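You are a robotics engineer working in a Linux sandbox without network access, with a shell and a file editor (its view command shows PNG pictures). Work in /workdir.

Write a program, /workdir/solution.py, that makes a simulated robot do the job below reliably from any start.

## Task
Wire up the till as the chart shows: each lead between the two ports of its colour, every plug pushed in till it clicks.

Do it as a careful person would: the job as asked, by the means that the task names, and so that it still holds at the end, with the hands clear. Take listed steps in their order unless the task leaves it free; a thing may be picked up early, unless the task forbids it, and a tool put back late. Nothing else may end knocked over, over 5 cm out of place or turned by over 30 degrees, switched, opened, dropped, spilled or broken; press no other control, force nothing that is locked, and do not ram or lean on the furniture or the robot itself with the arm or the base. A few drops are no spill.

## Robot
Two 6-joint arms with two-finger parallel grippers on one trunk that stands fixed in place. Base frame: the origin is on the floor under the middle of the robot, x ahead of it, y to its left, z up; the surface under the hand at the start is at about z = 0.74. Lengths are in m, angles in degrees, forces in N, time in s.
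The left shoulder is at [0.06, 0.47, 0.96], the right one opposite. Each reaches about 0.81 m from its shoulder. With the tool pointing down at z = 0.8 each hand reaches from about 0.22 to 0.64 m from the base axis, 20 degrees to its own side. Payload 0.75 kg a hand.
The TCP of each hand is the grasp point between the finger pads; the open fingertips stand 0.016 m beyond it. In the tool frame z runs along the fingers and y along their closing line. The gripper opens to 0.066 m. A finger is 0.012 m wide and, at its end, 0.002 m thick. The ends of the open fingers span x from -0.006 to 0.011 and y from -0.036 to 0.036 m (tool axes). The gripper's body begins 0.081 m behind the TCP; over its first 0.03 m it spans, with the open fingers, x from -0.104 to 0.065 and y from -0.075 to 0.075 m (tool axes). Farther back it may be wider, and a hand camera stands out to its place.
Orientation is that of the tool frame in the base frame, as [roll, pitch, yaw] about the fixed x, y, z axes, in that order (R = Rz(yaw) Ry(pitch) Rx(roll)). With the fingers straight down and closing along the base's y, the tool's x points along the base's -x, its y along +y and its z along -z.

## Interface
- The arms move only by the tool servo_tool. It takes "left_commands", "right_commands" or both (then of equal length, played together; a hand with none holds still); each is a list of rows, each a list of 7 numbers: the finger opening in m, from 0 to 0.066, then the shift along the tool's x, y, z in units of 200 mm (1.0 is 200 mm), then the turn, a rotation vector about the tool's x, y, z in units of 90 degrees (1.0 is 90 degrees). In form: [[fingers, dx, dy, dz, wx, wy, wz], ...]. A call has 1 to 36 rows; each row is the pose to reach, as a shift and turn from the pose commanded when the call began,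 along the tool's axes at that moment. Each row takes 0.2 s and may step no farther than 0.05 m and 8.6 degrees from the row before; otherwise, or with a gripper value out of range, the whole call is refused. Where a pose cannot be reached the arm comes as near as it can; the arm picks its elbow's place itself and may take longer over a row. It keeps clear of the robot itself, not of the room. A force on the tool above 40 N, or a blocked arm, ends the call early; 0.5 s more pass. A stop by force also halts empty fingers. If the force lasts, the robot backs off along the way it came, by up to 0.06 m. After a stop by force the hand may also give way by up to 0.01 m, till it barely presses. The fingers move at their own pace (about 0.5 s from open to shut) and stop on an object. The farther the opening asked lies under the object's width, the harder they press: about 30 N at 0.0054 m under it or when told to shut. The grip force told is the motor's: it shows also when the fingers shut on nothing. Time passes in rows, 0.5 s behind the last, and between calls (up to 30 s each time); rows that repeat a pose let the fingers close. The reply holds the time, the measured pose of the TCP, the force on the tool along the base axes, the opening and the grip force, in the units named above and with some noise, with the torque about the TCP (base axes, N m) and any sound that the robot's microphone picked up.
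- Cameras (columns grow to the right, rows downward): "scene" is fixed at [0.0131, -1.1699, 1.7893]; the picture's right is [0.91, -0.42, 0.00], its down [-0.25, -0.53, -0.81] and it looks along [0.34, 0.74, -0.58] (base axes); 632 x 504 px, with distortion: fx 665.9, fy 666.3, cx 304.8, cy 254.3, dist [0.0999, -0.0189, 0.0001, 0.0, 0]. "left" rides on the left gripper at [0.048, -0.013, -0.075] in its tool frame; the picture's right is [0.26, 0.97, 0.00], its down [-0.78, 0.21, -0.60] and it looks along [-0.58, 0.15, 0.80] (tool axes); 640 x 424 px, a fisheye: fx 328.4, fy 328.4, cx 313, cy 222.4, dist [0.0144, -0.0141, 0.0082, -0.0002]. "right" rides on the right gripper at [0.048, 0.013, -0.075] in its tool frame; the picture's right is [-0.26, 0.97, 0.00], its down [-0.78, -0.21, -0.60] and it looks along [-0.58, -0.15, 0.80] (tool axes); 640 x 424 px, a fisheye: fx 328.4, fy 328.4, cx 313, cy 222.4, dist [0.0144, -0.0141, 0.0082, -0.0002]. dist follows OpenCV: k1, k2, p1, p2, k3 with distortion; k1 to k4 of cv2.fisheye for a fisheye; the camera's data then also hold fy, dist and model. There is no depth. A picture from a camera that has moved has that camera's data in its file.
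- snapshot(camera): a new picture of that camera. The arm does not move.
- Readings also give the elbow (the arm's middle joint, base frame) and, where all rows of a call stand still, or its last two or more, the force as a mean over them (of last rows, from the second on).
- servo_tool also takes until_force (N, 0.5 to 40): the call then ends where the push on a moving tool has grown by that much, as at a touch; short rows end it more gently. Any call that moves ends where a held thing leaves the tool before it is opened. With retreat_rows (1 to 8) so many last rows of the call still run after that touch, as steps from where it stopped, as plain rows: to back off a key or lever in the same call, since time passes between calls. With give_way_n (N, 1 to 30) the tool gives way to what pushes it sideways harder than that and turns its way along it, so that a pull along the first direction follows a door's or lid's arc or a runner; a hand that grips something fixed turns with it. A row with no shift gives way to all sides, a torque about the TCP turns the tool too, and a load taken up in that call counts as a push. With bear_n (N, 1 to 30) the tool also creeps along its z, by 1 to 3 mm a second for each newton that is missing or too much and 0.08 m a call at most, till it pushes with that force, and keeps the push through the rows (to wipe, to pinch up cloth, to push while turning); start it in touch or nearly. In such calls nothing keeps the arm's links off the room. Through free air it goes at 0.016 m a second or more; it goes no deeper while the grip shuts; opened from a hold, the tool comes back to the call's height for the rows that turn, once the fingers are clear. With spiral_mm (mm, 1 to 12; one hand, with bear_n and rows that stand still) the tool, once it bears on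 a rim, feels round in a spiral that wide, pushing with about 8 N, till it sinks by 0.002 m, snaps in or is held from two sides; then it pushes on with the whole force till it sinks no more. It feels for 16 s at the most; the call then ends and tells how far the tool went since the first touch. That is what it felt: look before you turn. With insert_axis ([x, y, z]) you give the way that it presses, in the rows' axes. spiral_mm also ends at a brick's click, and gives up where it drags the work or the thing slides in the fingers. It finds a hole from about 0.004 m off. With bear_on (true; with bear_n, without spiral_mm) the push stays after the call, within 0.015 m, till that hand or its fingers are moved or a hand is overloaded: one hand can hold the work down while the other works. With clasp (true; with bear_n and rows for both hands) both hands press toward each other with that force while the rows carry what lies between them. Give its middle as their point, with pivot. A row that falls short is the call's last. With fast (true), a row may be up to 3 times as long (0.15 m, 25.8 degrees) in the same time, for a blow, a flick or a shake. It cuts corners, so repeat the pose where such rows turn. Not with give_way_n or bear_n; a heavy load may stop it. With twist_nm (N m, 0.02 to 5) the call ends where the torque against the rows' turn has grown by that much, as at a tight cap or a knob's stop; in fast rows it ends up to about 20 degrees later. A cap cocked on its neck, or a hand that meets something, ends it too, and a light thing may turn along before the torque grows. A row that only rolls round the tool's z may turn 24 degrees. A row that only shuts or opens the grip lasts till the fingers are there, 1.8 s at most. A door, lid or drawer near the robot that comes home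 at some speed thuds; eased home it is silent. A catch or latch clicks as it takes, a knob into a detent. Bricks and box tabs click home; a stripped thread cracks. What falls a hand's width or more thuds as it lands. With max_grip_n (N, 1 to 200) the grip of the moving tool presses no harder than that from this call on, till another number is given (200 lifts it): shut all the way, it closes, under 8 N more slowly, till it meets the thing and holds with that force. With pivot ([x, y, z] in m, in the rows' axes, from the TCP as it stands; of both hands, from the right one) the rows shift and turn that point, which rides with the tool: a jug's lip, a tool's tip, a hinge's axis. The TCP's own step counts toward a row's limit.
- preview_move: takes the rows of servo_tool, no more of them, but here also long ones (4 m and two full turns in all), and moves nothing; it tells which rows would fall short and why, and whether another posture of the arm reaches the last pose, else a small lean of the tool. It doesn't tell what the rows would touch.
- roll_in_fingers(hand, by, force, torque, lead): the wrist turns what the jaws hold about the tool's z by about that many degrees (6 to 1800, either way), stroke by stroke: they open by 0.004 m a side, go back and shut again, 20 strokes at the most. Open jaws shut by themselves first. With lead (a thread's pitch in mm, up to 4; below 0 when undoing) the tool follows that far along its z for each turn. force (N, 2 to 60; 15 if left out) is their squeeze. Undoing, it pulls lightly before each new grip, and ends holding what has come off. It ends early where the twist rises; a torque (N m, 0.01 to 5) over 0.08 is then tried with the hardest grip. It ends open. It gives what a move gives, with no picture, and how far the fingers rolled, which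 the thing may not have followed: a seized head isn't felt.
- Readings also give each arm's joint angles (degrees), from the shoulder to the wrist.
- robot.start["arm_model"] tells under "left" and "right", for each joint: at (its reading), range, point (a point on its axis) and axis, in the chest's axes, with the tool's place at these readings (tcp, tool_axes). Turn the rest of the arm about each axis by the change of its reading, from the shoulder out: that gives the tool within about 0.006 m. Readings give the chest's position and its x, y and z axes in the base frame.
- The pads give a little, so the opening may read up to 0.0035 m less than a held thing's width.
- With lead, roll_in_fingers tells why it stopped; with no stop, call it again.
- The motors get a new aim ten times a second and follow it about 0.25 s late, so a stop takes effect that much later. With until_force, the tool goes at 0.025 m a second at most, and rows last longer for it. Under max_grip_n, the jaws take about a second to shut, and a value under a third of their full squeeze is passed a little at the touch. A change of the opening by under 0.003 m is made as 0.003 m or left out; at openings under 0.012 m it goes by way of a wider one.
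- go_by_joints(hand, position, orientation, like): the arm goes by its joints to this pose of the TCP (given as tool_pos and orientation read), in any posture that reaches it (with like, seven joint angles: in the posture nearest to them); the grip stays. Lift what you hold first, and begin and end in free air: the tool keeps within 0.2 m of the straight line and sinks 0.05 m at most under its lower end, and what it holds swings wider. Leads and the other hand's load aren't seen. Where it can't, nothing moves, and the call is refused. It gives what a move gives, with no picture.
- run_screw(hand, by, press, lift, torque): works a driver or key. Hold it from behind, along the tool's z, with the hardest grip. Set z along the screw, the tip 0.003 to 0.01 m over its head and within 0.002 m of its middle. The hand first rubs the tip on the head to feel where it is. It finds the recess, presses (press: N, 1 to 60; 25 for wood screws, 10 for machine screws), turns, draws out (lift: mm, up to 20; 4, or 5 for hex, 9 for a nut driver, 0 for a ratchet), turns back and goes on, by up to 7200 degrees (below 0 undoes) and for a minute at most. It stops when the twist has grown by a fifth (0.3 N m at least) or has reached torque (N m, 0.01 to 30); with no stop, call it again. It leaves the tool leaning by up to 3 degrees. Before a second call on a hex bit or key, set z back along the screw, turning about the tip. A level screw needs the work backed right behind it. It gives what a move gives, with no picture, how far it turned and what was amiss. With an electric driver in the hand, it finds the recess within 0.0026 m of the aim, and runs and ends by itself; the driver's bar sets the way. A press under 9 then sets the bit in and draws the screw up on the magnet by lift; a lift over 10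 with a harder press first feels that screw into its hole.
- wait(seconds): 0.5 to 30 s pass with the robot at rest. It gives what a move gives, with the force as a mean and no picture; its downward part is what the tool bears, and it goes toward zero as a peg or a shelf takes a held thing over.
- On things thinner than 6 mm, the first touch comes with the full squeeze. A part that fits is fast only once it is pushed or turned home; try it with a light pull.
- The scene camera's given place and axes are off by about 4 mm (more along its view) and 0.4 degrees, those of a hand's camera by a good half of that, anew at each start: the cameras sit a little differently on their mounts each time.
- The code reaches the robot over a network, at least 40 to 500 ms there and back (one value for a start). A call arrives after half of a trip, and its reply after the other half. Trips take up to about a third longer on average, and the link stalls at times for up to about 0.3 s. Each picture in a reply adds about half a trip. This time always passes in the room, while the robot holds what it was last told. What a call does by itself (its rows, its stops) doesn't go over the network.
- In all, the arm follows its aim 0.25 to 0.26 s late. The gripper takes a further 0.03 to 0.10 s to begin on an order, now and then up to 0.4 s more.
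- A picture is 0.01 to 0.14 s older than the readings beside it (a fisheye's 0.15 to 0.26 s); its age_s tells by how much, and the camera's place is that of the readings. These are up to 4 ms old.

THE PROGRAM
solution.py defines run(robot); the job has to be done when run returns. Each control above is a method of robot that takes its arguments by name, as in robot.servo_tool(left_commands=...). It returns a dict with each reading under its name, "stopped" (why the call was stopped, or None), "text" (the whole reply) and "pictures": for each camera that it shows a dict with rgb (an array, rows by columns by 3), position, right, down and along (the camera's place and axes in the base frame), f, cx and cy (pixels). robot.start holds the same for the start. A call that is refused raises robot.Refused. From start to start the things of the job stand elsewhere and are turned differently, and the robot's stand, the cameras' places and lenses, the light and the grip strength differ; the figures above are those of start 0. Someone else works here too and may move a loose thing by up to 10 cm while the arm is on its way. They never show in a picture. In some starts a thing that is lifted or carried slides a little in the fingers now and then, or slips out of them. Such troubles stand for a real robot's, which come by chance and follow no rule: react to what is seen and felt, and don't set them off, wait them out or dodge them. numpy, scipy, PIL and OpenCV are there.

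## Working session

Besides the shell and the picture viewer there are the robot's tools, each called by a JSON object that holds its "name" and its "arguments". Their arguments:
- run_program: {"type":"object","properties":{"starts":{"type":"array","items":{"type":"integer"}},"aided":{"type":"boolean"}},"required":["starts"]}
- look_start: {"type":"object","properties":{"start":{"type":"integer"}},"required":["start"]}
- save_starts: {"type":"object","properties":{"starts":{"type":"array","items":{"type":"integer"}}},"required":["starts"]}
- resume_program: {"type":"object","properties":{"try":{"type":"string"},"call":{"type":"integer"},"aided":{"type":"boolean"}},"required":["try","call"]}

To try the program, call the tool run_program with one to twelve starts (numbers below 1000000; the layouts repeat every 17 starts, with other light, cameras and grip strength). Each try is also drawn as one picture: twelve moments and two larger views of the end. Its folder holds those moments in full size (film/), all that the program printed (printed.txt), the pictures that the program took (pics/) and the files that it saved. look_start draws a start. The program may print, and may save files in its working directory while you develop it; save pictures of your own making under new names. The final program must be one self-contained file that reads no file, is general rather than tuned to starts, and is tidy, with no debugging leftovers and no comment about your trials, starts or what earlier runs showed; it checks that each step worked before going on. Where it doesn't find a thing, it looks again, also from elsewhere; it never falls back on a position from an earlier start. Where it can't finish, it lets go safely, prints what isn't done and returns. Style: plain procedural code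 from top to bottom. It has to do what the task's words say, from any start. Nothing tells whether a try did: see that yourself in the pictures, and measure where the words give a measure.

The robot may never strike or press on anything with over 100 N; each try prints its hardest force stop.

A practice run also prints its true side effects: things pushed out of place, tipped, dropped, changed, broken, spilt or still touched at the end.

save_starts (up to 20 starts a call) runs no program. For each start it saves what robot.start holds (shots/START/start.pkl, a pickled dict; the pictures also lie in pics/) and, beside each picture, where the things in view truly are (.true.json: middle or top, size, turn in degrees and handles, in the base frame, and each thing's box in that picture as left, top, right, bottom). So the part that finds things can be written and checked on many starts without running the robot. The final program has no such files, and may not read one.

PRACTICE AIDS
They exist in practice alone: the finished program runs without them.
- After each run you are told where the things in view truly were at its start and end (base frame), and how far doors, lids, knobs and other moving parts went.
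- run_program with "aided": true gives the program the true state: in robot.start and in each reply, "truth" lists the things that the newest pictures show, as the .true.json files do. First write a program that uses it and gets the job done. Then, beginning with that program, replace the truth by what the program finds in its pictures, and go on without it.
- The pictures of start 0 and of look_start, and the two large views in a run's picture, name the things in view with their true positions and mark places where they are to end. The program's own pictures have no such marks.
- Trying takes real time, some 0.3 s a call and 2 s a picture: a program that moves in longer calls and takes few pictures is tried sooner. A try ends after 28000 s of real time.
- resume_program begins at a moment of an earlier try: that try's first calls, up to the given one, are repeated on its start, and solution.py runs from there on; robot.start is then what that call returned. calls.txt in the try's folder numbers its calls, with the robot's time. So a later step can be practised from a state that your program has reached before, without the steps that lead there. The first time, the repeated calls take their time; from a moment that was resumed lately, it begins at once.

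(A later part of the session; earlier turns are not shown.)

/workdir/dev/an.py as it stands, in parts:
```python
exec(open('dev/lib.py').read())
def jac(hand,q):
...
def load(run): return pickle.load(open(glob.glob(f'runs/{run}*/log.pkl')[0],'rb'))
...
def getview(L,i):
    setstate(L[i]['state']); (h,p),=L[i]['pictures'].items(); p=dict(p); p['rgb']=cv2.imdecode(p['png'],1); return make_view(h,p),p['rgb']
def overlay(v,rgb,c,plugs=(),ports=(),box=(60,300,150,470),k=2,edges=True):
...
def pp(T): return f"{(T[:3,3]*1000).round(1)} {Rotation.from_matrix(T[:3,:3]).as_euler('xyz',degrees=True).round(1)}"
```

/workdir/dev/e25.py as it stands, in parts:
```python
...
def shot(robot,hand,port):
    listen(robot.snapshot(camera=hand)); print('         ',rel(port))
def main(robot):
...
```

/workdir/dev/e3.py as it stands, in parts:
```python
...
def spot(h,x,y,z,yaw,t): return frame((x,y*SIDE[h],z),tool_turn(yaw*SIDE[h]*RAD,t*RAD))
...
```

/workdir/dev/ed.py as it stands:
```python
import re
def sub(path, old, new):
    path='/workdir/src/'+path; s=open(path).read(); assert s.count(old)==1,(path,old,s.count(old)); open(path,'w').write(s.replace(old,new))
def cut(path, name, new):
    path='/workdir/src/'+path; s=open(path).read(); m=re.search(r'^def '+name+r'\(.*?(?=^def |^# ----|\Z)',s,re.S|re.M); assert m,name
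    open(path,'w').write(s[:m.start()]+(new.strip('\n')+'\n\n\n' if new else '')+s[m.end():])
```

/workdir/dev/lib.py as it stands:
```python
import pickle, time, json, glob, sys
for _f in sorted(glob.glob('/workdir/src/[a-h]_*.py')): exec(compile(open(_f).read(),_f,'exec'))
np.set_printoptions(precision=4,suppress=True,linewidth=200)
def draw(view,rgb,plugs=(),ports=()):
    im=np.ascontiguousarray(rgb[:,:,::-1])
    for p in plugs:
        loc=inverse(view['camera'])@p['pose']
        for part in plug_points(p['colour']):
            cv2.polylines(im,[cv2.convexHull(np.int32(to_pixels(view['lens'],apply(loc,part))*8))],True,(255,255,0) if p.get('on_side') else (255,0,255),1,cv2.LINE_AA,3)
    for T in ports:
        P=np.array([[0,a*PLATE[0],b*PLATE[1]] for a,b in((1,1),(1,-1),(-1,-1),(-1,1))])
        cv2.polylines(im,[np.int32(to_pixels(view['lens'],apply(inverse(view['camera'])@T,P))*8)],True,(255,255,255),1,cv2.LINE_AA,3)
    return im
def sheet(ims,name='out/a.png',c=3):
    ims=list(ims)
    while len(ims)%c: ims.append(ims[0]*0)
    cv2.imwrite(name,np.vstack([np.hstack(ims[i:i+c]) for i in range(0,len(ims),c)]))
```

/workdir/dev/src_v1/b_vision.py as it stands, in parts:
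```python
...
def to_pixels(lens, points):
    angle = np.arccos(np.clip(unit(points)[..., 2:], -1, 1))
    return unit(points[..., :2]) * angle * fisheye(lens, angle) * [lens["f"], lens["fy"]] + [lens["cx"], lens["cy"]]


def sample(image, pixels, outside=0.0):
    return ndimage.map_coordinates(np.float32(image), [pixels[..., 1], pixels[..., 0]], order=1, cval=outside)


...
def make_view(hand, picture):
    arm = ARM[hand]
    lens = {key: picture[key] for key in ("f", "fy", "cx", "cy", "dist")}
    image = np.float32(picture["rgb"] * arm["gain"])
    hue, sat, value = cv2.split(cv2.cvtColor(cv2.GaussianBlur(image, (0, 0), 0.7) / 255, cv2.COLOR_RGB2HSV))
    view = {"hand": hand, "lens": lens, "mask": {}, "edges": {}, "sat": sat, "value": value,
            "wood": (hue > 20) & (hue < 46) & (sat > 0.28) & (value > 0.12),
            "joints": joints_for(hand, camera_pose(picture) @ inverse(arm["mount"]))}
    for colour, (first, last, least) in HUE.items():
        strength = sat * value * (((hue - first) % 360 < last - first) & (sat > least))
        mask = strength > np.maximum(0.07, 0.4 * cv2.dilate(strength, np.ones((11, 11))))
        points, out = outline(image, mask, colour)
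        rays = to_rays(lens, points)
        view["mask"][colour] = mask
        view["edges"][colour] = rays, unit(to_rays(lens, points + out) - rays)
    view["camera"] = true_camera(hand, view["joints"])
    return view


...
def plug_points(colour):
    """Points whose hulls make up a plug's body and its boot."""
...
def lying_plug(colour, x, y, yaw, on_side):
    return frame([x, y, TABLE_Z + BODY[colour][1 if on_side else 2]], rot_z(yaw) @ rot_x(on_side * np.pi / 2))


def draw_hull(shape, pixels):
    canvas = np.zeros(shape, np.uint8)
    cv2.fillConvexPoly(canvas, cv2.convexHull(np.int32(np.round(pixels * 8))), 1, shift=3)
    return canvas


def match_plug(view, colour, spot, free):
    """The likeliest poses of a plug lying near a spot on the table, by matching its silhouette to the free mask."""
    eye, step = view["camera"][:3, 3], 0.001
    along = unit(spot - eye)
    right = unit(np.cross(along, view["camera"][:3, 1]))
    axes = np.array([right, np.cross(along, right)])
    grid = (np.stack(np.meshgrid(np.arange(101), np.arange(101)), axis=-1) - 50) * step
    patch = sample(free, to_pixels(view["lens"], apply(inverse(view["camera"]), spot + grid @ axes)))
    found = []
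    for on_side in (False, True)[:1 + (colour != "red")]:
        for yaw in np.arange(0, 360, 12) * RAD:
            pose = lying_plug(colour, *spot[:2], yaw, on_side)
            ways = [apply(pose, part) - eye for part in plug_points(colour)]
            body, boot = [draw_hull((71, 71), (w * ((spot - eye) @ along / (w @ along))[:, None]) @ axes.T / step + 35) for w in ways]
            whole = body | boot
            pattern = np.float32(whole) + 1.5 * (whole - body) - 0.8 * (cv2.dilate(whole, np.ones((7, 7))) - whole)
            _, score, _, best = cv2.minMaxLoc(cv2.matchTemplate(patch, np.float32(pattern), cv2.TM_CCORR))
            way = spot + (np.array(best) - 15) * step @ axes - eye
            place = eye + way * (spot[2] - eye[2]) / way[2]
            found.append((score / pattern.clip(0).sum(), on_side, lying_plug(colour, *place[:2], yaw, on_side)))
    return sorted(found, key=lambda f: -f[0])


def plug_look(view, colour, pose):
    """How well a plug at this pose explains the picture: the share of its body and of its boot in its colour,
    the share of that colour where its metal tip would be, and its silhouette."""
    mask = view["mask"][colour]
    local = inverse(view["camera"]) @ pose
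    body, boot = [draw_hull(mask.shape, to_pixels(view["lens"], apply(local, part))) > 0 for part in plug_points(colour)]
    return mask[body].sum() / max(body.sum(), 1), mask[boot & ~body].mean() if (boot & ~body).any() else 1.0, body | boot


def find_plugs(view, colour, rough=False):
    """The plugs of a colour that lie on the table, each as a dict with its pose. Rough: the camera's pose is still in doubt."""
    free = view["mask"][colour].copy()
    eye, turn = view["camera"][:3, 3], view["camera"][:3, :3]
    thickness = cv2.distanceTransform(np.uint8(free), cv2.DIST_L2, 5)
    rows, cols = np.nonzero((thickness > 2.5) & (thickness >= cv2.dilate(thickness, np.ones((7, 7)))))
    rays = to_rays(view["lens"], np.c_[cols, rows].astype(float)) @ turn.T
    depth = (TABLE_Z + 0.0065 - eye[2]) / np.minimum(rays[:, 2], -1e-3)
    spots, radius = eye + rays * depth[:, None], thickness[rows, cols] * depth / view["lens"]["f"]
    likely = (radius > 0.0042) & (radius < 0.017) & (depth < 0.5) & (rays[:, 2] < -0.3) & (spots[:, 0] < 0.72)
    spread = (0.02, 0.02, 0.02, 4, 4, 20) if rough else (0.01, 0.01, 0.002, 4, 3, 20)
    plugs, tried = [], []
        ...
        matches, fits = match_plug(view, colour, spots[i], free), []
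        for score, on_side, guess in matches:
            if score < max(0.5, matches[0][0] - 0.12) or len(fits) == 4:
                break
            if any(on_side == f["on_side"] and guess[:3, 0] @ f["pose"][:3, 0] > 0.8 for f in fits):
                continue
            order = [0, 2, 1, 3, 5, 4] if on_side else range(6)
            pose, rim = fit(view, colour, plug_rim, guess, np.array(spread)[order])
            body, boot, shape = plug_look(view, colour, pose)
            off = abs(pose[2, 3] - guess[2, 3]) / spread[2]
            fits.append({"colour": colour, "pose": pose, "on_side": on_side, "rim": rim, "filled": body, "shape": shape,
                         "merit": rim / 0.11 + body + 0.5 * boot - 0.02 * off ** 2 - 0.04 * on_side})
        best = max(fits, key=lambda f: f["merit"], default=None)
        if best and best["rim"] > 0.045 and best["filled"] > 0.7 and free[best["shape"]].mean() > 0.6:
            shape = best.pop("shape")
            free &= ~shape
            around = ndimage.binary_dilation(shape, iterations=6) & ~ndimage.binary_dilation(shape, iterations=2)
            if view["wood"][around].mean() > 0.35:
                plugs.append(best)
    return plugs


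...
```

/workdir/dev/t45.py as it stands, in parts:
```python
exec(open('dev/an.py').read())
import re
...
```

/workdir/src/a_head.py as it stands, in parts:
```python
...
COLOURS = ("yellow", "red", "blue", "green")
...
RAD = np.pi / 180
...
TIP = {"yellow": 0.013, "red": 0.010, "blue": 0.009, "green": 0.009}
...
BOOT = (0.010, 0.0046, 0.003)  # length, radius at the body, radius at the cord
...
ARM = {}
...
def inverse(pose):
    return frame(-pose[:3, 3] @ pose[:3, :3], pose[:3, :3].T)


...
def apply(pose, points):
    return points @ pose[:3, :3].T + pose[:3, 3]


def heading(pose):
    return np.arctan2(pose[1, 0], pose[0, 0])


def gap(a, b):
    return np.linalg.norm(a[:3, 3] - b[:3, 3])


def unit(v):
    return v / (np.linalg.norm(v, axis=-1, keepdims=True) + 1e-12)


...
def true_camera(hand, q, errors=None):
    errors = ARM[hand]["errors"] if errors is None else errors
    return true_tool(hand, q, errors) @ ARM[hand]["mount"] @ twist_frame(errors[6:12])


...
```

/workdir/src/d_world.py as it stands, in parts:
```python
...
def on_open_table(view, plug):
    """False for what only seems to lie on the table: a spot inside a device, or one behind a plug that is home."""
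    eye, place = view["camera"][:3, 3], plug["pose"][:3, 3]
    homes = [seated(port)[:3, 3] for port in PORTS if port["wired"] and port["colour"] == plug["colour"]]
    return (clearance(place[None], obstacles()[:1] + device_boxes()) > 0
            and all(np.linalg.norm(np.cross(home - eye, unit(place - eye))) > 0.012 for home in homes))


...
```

View /workdir/out/a.png

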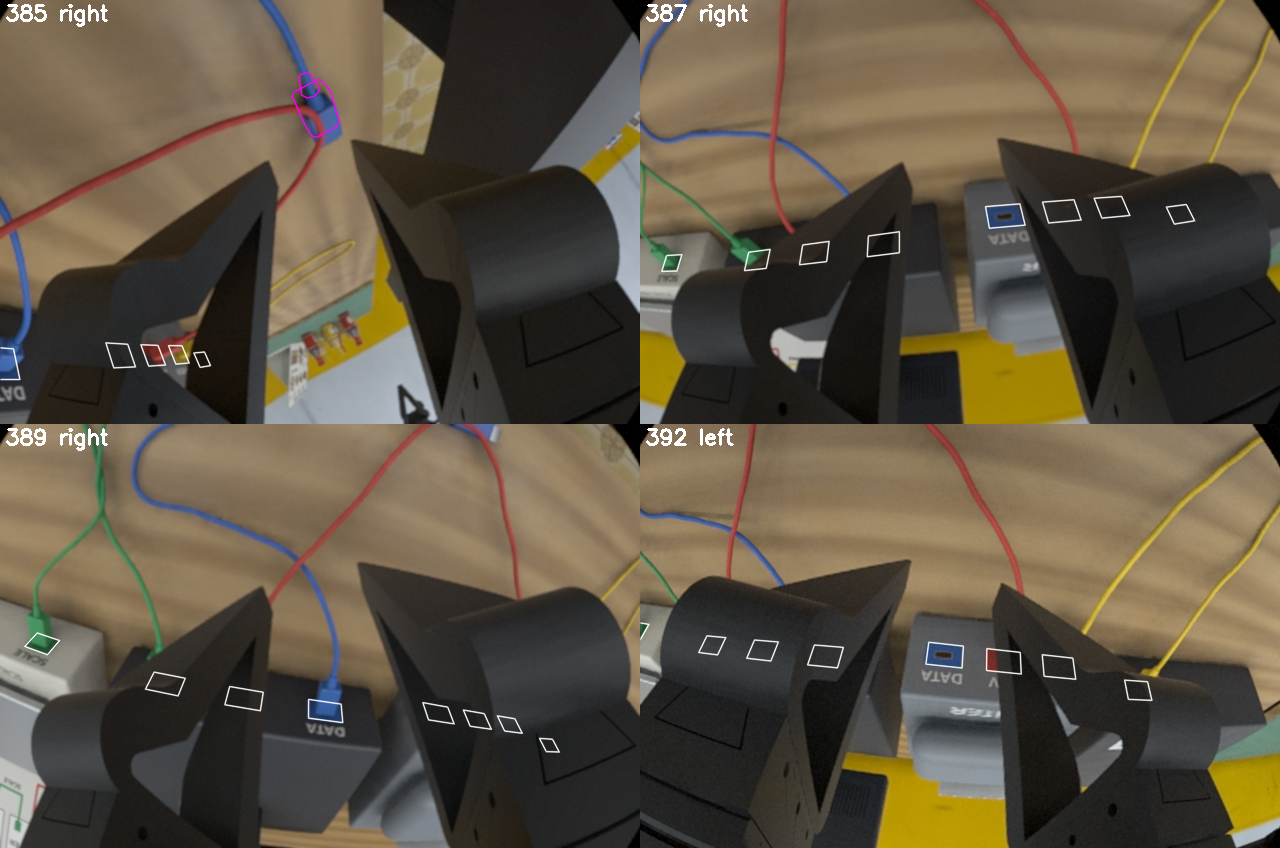

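```bash
cd /workdir && cp -r src src_bak_033 && cat > dev/t46.py <<'EOF'
# detector test on logged snapshots against truth: t46.py SRC RUN [from to step]
import sys,glob
src=sys.argv[1]
exec(open('dev/an.py').read().replace("exec(open('dev/lib.py').read())","exec(open('dev/lib.py').read().replace('/workdir/src/','/workdir/'+src+'/'))"))
L=load(sys.argv[2]); a,b,st=map(int,sys.argv[3:6])
idx=[i for i,d in enumerate(L) if d['pictures'] and a<=i<=b and d['call']=='snapshot' and 'scale' in d['state']['FACES']][::st]
hit=fp=0; t0=time.time(); out=[]
for i in idx:
    v,rgb=getview(L,i)
    if ARM[v['hand']]['load']: continue
    T=[t for t in L[i]['truth'] if 'plug' in t['name']]
    for c in COLOURS:
        for p in find_plugs(v,c):
            if not on_open_table(v,p): continue
            near=[t for t in T if c in t['name']]
            if not near: out.append((i,c,'notruth',(p['pose'][:2,3]*1000).round().tolist())); continue
            mid=apply(p['pose'],np.array([(TIP[c]-BOOT[0])/2,0,0]))
            t=min(near,key=lambda t:np.linalg.norm(t['centre']-mid)); e=np.linalg.norm(t['centre']-mid)
            dy=(np.degrees(heading(p['pose']))-t['yaw']-90+90)%180-90
            if e<0.012: hit+=1
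            else: fp+=1
            out.append((i,c,'ok' if e<0.012 else 'FP',round(e*1000),round(dy),'side' if p['on_side'] else '',round(p['rim'],3),round(p['filled'],2),round(gap(p['pose'],v['camera']),2)))
print(src,sys.argv[2],'views',len(idx),'hits',hit,'fp',fp,'time',round(time.time()-t0))
for o in out:
    if len(sys.argv)>6 or o[2]!='ok': print('  ',o)
EOF
python dev/t46.py src_bak_033 033_start7 383 470 1 v
```

```text
src_bak_033 033_start7 views 35 hits 0 fp 0 time 13
```

```bash
cd /workdir && python - <<'EOF'
exec(open('/workdir/dev/ed.py').read())
sub('b_vision.py','''    view["camera"] = true_camera(hand, view["joints"])
    return view
''','''    coloured = np.any(list(view["mask"].values()), axis=0)
    view["covered"] = {colour: ndimage.binary_dilation(coloured & ~mask, iterations=2) & ~mask for colour, mask in view["mask"].items()}
    view["camera"] = true_camera(hand, view["joints"])
    return view
''')
cut('b_vision.py','plug_look','''
def plug_look(view, colour, pose):
    """How well a plug at this pose explains the picture: the share of its body and of its boot in its colour,
    and its silhouette. What another lead covers is left out of the count, up to a part."""
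    mask, covered = view["mask"][colour], view["covered"][colour]
    local = inverse(view["camera"]) @ pose
    body, boot = [draw_hull(mask.shape, to_pixels(view["lens"], apply(local, part))) > 0 for part in plug_points(colour)]
    shares = [mask[part].sum() / max((part & ~covered).sum(), 0.6 * part.sum(), 1) for part in (body, boot & ~body)]
    return shares[0], shares[1] if (boot & ~body).any() else 1.0, body | boot
''')
sub('b_vision.py','''    free = view["mask"][colour].copy()
    eye, turn''','''    bridged = cv2.morphologyEx(np.uint8(view["mask"][colour]), cv2.MORPH_CLOSE, cv2.getStructuringElement(cv2.MORPH_ELLIPSE, (21, 21)))
    free = view["mask"][colour] | (bridged > 0) & view["covered"][colour]
    eye, turn''')
sub('b_vision.py','''            if view["wood"][around].mean() > 0.35:''','''            if (view["wood"] | view["covered"][colour])[around].mean() > 0.35:''')
EOF
python dev/t46.py src 033_start7 383 470 1 v; python - <<'EOF'
import os; os.chdir('/workdir')
exec(open('dev/an.py').read())
L=load('033_start7')
for i in range(383,470):
    d=L[i]
    if d['pictures']:
        print(i,list(d['pictures']),[(t['centre'],t['yaw'],t['tilt'],t.get('box') or t.get('boxes')) for t in d['truth'] if 'blue plug' in t['name'] and t['centre'][0]<0.4])
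EOF
```

```text
src 033_start7 views 35 hits 2 fp 0 time 15
   (394, 'blue', 'ok', 5, -2, '', np.float64(0.045), np.float64(0.79), np.float64(0.28))
   (399, 'blue', 'ok', 7, 1, 'side', np.float64(0.045), np.float64(0.7), np.float64(0.29))
383 ['right'] [([0.237, -0.049, 0.746], 3.0, 90, None)]
385 ['right'] [([0.237, -0.049, 0.746], 3.0, 90, None)]
387 ['right'] [([0.237, -0.049, 0.746], 3.0, 90, None)]
389 ['right'] [([0.237, -0.049, 0.746], 3.0, 90, None)]
392 ['left'] [([0.237, -0.049, 0.746], 3.0, 90, None)]
394 ['left'] [([0.237, -0.049, 0.746], 3.0, 90, None)]
397 ['right'] [([0.237, -0.049, 0.746], 3.0, 90, None)]
399 ['right'] [([0.237, -0.049, 0.746], 3.0, 90, None)]
402 ['left'] [([0.237, -0.049, 0.746], 3.0, 90, None)]
405 ['right'] [([0.237, -0.049, 0.746], 3.0, 90, None)]
407 ['right'] [([0.237, -0.049, 0.746], 3.0, 90, None)]
409 ['right'] [([0.237, -0.049, 0.746], 3.0, 90, None)]
412 ['left'] [([0.237, -0.049, 0.746], 3.0, 90, None)]
415 ['right'] [([0.237, -0.049, 0.746], 3.0, 90, None)]
418 ['left'] [([0.237, -0.049, 0.746], 3.0, 90, None)]
421 ['right'] [([0.237, -0.049, 0.746], 3.0, 90, None)]
424 ['left'] [([0.237, -0.049, 0.746], 3.0, 90, None)]
427 ['right'] [([0.237, -0.049, 0.746], 3.0, 90, None)]
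430 ['left'] [([0.237, -0.049, 0.746], 3.0, 90, None)]
432 ['left'] [([0.237, -0.049, 0.746], 3.0, 90, None)]
434 ['left'] [([0.237, -0.049, 0.746], 3.0, 90, None)]
436 ['left'] [([0.237, -0.049, 0.746], 3.0, 90, None)]
439 ['right'] [([0.237, -0.049, 0.746], 3.0, 90, None)]
441 ['right'] [([0.237, -0.049, 0.746], 3.0, 90, None)]
444 ['left'] [([0.237, -0.049, 0.746], 3.0, 90, None)]
446 ['left'] [([0.237, -0.049, 0.746], 3.0, 90, None)]
449 ['right'] [([0.237, -0.049, 0.746], 3.0, 90, None)]
451 ['right'] [([0.237, -0.049, 0.746], 3.0, 90, None)]
454 ['left'] [([0.237, -0.049, 0.746], 3.0, 90, None)]
457 ['right'] [([0.237, -0.049, 0.746], 3.0, 90, None)]
459 ['right'] [([0.237, -0.049, 0.746], 3.0, 90, None)]
461 ['right'] [([0.237, -0.049, 0.746], 3.0, 90, None)]
464 ['left'] [([0.237, -0.049, 0.746], 3.0, 90, None)]
466 ['left'] [([0.237, -0.049, 0.746], 3.0, 90, None)]
469 ['right'] [([0.237, -0.049, 0.746], 3.0, 90, None)]
```

```bash
cd /workdir && cat > dev/t47.py <<'EOF'
exec(open('dev/an.py').read())
L=load('033_start7'); ims=[]
true=lying_plug('blue',0.237,-0.0485,93*RAD,False)
for i in range(383,432):
    if not L[i]['pictures']: continue
    v,rgb=getview(L,i); c=apply(inverse(v['camera']),true[:3,3]); p=to_pixels(v['lens'],c)
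    if not (0<p[0]<640 and 0<p[1]<424): continue
    x,y=int(np.clip(p[0],40,600)),int(np.clip(p[1],40,384))
    f=find_plugs(v,'blue')
    im=overlay(v,rgb,'blue',[q['pose'] for q in f],box=(y-40,y+40,x-40,x+40),k=4)
    cv2.putText(im,f'{i} {np.linalg.norm(c):.2f}',(5,20),0,0.7,(255,255,255),2); ims.append(im)
sheet(ims,c=4)
EOF
python dev/t47.py
```

```text
(no output)
```

View /workdir/out/a.png

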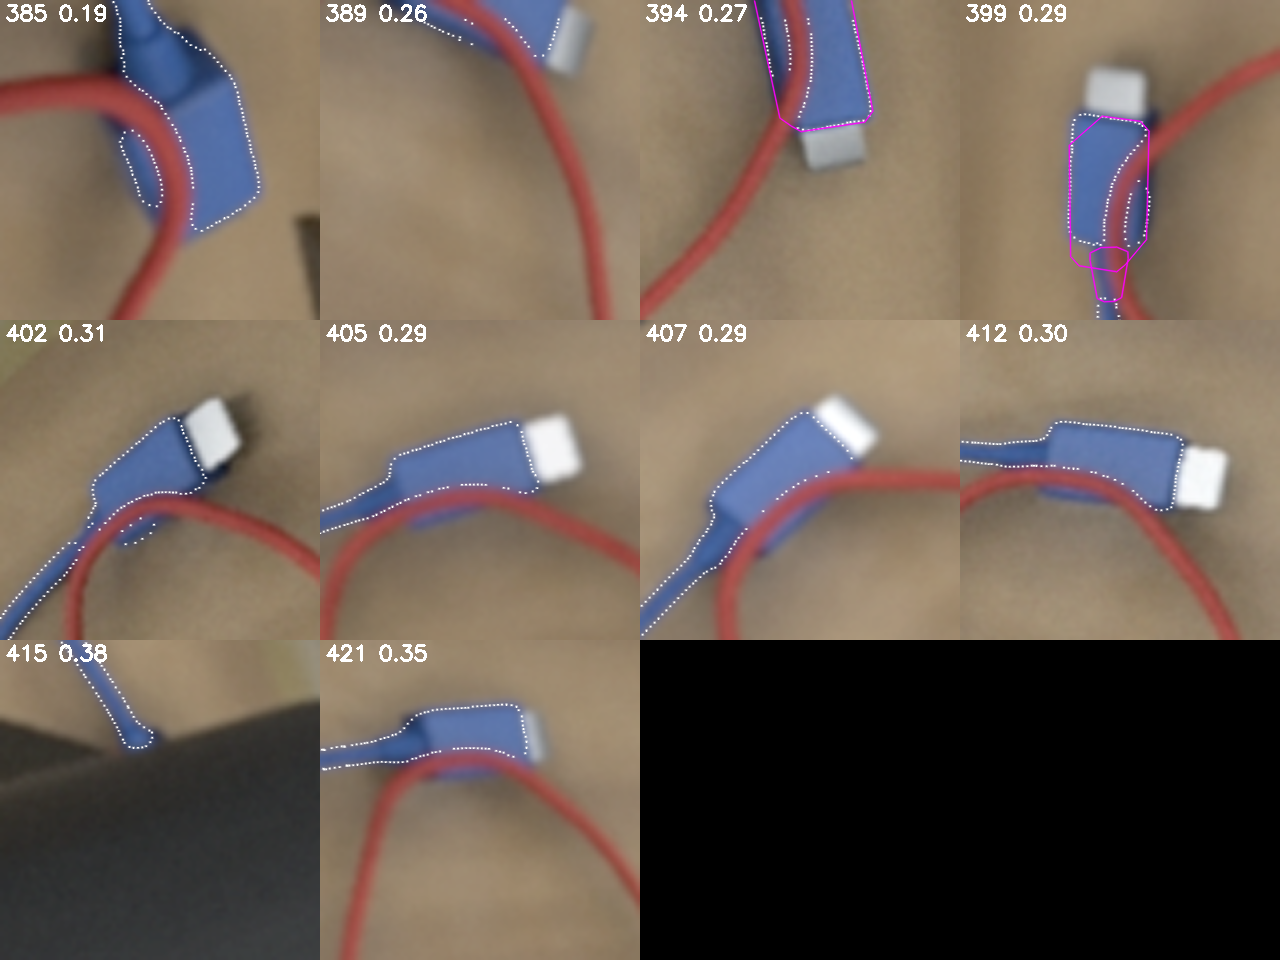

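```bash
cd /workdir && python - <<'EOF'
exec(open('/workdir/dev/ed.py').read())
cut('b_vision.py','match_plug','''
def match_plug(view, colour, spot, free):
    """The likeliest poses of a plug lying near a spot on the table, by matching its silhouette to the free mask."""
    eye, step = view["camera"][:3, 3], 0.001
    along = unit(spot - eye)
    right = unit(np.cross(along, view["camera"][:3, 1]))
    axes = np.array([right, np.cross(along, right)])
    grid = (np.stack(np.meshgrid(np.arange(101), np.arange(101)), axis=-1) - 50) * step
    patch = sample(free, to_pixels(view["lens"], apply(inverse(view["camera"]), spot + grid @ axes)))
    found = []
    for on_side in (False, True)[:1 + (colour != "red")]:
        for yaw in np.arange(0, 360, 12) * RAD:
            pose = lying_plug(colour, *spot[:2], yaw, on_side)
            ways = [apply(pose, part) - eye for part in plug_points(colour)]
            body, boot = [draw_hull((71, 71), (w * ((spot - eye) @ along / (w @ along))[:, None]) @ axes.T / step + 35) for w in ways]
            whole = body | boot
            pattern = np.float32(whole) + 1.5 * (whole - body) - 0.8 * (cv2.dilate(whole, np.ones((7, 7))) - whole)
            _, score, _, best = cv2.minMaxLoc(cv2.matchTemplate(patch, np.float32(pattern), cv2.TM_CCORR))
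            way = spot + (np.array(best) - 15) * step @ axes - eye
            place = eye + way * (spot[2] - eye[2]) / way[2]
            found.append((score / pattern.clip(0).sum(), on_side, lying_plug(colour, *place[:2], yaw, on_side)))
    return sorted(found, key=lambda f: -f[0])
''')
EOF
cat > dev/t48.py <<'EOF'
exec(open('dev/an.py').read())
L=load('033_start7'); ims=[]
true=lying_plug('blue',0.237,-0.0485,93*RAD,False)
_fit=fit; _pl=plug_look; _mp=match_plug
def fit(*a,**k):
    r=_fit(*a,**k); print('    fit',pp(r[0]),'rim %.3f'%r[1],np.round(_pl(a[0],a[1],r[0])[:2],2)); return r
def match_plug(*a):
    r=_mp(*a); print('  match',a[2].round(3),round(r[0][0],2),pp(r[0][2])); return r
for i in (385,402,405,407,412,421):
    v,rgb=getview(L,i); c=apply(inverse(v['camera']),true[:3,3]); p=to_pixels(v['lens'],c)
    x,y=int(np.clip(p[0],40,600)),int(np.clip(p[1],40,384))
    print(i); f=find_plugs(v,'blue')
    m=np.uint8(np.dstack([v['mask']['blue'],v['covered']['blue'],v['wood']]))*255
    ims.append(cv2.resize(m[y-40:y+40,x-40:x+40],None,fx=4,fy=4,interpolation=0))
sheet(ims,c=3)
EOF
python dev/t48.py
```

```text
385
  match [ 0.23  -0.059  0.746] 0.69 [234.  -54.1 748.5] [90.  0. 96.]
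    fit [233.5 -53.7 746.5] [79.4  2.6 93.1] rim 0.037 [0.83 0.74]
    fit [233.4 -53.1 746.2] [101.2  -1.8 -87.2] rim 0.035 [0.82 0.  ]
    fit [232.2 -45.8 742.7] [ 3.4 -0.2 92.9] rim 0.037 [0.8  0.97]
    fit [235.1 -58.7 746.6] [ -1.4  -0.7 -70.8] rim 0.012 [0.72 0.98]
  match [ 0.228 -0.038  0.746] 0.76 [233.3 -56.5 748.5] [90.  0. 96.]
    fit [233.5 -53.7 746.5] [79.3  2.6 93.2] rim 0.037 [0.82 0.74]
    fit [232.2 -45.8 742.8] [ 3.5 -0.2 93. ] rim 0.037 [0.8  0.96]
    fit [233.4 -53.1 746.1] [101.2  -1.8 -87.1] rim 0.035 [0.82 0.  ]
    fit [231.9 -44.5 742. ] [ -3.8  -1.8 -87.3] rim 0.032 [0.81 0.  ]
  match [ 0.487 -0.051  0.746] 0.42 [532.7 -36.9 748.5] [ 90.   0. 180.]
402
  match [ 0.233 -0.046  0.746] 0.6 [234.2 -45.7 748.5] [90.  0. 96.]
    fit [234.1 -45.9 748.8] [86.3 -1.5 91.2] rim 0.033 [0.6  0.26]
    fit [234.1 -49.7 745.9] [ 6.   0.5 92.1] rim 0.035 [0.61 0.27]
    fit [234.6 -48.8 749.2] [ 95.1  -1.2 -85.3] rim 0.031 [0.65 0.  ]
    fit [234.  -57.5 744.6] [ -4.5   4.2 -86.3] rim 0.038 [0.71 0.  ]
  match [0.494 0.01  0.746] 0.42 [510.3  -1.8 748.5] [ 90.   0. -36.]
  match [0.507 0.002 0.746] 0.45 [509.3  -0.6 748.5] [ 90.   0. -36.]
405
  match [ 0.517 -0.1    0.746] 0.76 [ 501.2 -101.7  746.5] [0. 0. 0.]
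    fit [ 500.3 -101.3  746.8] [ 1.5  0.  -1. ] rim 0.031 [0.97 0.81]
    fit [515.2 -93.2 748.9] [90.7  0.1 52.1] rim 0.040 [0.96 0.76]
    fit [517.4 -94.5 747.1] [ 0.5 -0.1 48.5] rim 0.037 [0.96 0.76]
    fit [ 499.4 -101.   747. ] [ -2.1  -0.2 176. ] rim 0.031 [0.96 1.  ]
  match [ 0.498 -0.101  0.746] 0.77 [ 501.8 -102.   746.5] [0. 0. 0.]
    fit [ 500.3 -101.3  746.8] [ 1.5  0.1 -1.2] rim 0.031 [0.97 0.81]
    fit [ 499.4 -101.   746.9] [ -2.3  -0.5 175.9] rim 0.031 [0.96 1.  ]
    fit [515.1 -93.1 749. ] [90.7  0.1 51.6] rim 0.042 [0.96 0.76]
    fit [517.5 -94.5 747.3] [ 0.7 -0.6 43.6] rim 0.036 [0.96 0.88]
  match [ 0.232 -0.044  0.746] 0.56 [233.2 -42.3 748.5] [90.  0. 84.]
    fit [232. -49. 748.] [92.4  0.1 90. ] rim 0.026 [0.66 0.52]
    fit [232.5 -53.1 748.1] [ 88.8  -0.1 -87.6] rim 0.030 [0.77 0.  ]
  match [ 0.231 -0.063  0.746] 0.55 [232.8 -63.9 748.5] [ 90.   0. -84.]
    fit [230.5 -64.5 748.7] [ 88.8  -0.  -86.3] rim 0.031 [0.49 0.84]
    fit [233.  -52.6 748.5] [86.5  2.  92.6] rim 0.045 [0.76 0.54]
407
  match [ 0.231 -0.043  0.746] 0.58 [233.2 -53.8 748.5] [90.  0. 96.]
    fit [233.5 -53.3 746.9] [82.6 -0.1 94.1] rim 0.044 [0.76 0.67]
    fit [232.9 -61.9 748.4] [ 89.5   0.  -79. ] rim 0.014 [0.68 0.67]
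  match [0.506 0.064 0.746] 0.22 [518.7  74.1 748.5] [90.  0. 36.]
  match [ 0.231 -0.056  0.746] 0.58 [233.1 -64.1 748.5] [ 90.   0. -84.]
    fit [232.6 -59.9 748.4] [ 89.7  -0.  -80. ] rim 0.014 [0.69 0.46]
    fit [233.4 -53.3 747. ] [83.1 -0.1 94.1] rim 0.044 [0.76 0.67]
412
  match [ 0.232 -0.044  0.746] 0.56 [232.7 -42.7 748.5] [90.  0. 84.]
    fit [232.4 -39.9 748.7] [91.9  0.3 82.1] rim 0.026 [0.47 0.87]
    fit [230.5 -59.7 748.8] [ 89.6   0.2 -86.4] rim 0.015 [0.59 0.54]
  match [0.501 0.034 0.746] 0.63 [495.5  18.2 748.5] [ 90.   0. -84.]
    fit [496.2  19.2 747.4] [102.5   1.7 -88.7] rim 0.071 [0.74 0.45]
    fit [496.4  23.5 747.2] [77.6 -0.  89.6] rim 0.069 [0.73 0.42]
    fit [499.5  24.  743.7] [14.  -1.9 93. ] rim 0.066 [0.72 0.49]
    fit [499.4  18.9 743.9] [-14.6  -1.9 -93.6] rim 0.070 [0.73 0.47]
  match [ 0.231 -0.06   0.746] 0.56 [233.2 -51.8 748.5] [90.  0. 96.]
    fit [232.9 -52.7 748.7] [85.6  1.4 93.2] rim 0.048 [0.79 0.58]
    fit [230.8 -54.  747.9] [ 88.2  -0.3 -93.6] rim 0.028 [0.71 0.  ]
    fit [234.1 -53.  746. ] [ 0.4 -0.6 92.7] rim 0.056 [0.75 0.76]
421
  match [ 0.231 -0.043  0.746] 0.57 [232.9 -54.4 748.5] [90.  0. 96.]
    fit [233.  -55.4 748.1] [94.   1.6 95.8] rim 0.051 [0.74 0.58]
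    fit [232.1 -58.3 748.6] [ 85.    0.3 -88. ] rim 0.032 [0.69 0.13]
    fit [234.4 -52.7 746.1] [ 0.2  1.  91.9] rim 0.047 [0.69 0.75]
  match [ 0.231 -0.061  0.746] 0.56 [232.6 -53.3 748.5] [90.  0. 96.]
    fit [233.  -55.4 748. ] [94.   1.6 95.8] rim 0.051 [0.74 0.58]
    fit [230.9 -62.9 748.8] [ 89.    0.6 -85.6] rim 0.025 [0.57 0.63]
```

View /workdir/out/a.png

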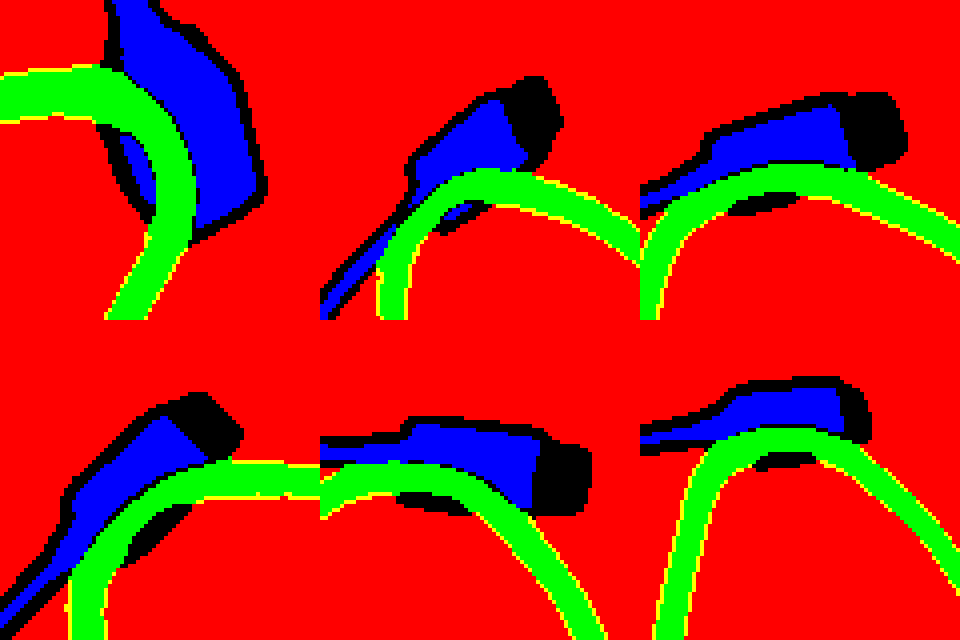

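```bash
cd /workdir && python - <<'EOF'
exec(open('/workdir/dev/ed.py').read())
sub('b_vision.py','''    patch = sample(free, to_pixels(''','''    patch = sample(np.maximum(free, 0.4 * view["covered"][colour]), to_pixels(''')
sub('b_vision.py','''            body, boot, shape = plug_look(view, colour, pose)
            off =''','''            body, boot, shape = plug_look(view, colour, pose)
            shown = 1 - min(0.35, (view["covered"][colour] & shape).sum() / max(shape.sum(), 1))
            off =''')
sub('b_vision.py','''"rim": rim, "filled": body, "shape": shape,''','''"rim": rim, "filled": body, "shown": shown, "shape": shape,''')
sub('b_vision.py','''        if best and best["rim"] > 0.045 and best["filled"] > 0.7 and free[best["shape"]].mean() > 0.6:''',
'''        if best and min(best["rim"] / 0.045, best["filled"] / 0.7, free[best["shape"]].mean() / 0.6) > best["shown"]:''')
EOF
python dev/t46.py src 033_start7 383 470 1 v; for s in 0 1; do python dev/t46.py src 033_start$s 14 500 1 & python dev/t46.py src_bak_033 033_start$s 14 500 1; wait; done
```

```text
src 033_start7 views 35 hits 13 fp 0 time 15
   (385, 'blue', 'ok', 6, 0, '', np.float64(0.037), np.float64(0.8), np.float64(0.19))
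   (394, 'blue', 'ok', 5, -2, '', np.float64(0.037), np.float64(0.79), np.float64(0.28))
   (399, 'blue', 'ok', 7, 1, 'side', np.float64(0.046), np.float64(0.7), np.float64(0.29))
   (405, 'blue', 'ok', 5, -1, '', np.float64(0.054), np.float64(0.71), np.float64(0.29))
   (407, 'blue', 'ok', 7, 2, 'side', np.float64(0.044), np.float64(0.77), np.float64(0.28))
   (412, 'blue', 'ok', 5, 0, '', np.float64(0.056), np.float64(0.75), np.float64(0.3))
   (421, 'blue', 'ok', 5, -1, '', np.float64(0.047), np.float64(0.69), np.float64(0.35))
   (434, 'blue', 'ok', 9, 0, '', np.float64(0.046), np.float64(0.7), np.float64(0.42))
   (446, 'blue', 'ok', 5, -1, 'side', np.float64(0.043), np.float64(0.82), np.float64(0.27))
   (454, 'blue', 'ok', 10, 0, '', np.float64(0.042), np.float64(0.69), np.float64(0.32))
   (457, 'blue', 'ok', 5, 0, '', np.float64(0.049), np.float64(0.71), np.float64(0.3))
   (459, 'blue', 'ok', 6, 1, 'side', np.float64(0.043), np.float64(0.77), np.float64(0.28))
   (464, 'blue', 'ok', 6, 0, '', np.float64(0.055), np.float64(0.73), np.float64(0.3))
src_bak_033 033_start0 views 81 hits 54 fp 0 time 22
src 033_start0 views 81 hits 56 fp 0 time 24
src_bak_033 033_start1 views 66 hits 38 fp 1 time 19
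   (158, 'blue', 'FP', 13, 1, '', np.float64(0.048), np.float64(0.77), np.float64(0.21))
src 033_start1 views 66 hits 38 fp 1 time 20
   (158, 'blue', 'FP', 13, 1, '', np.float64(0.048), np.float64(0.77), np.float64(0.21))
```

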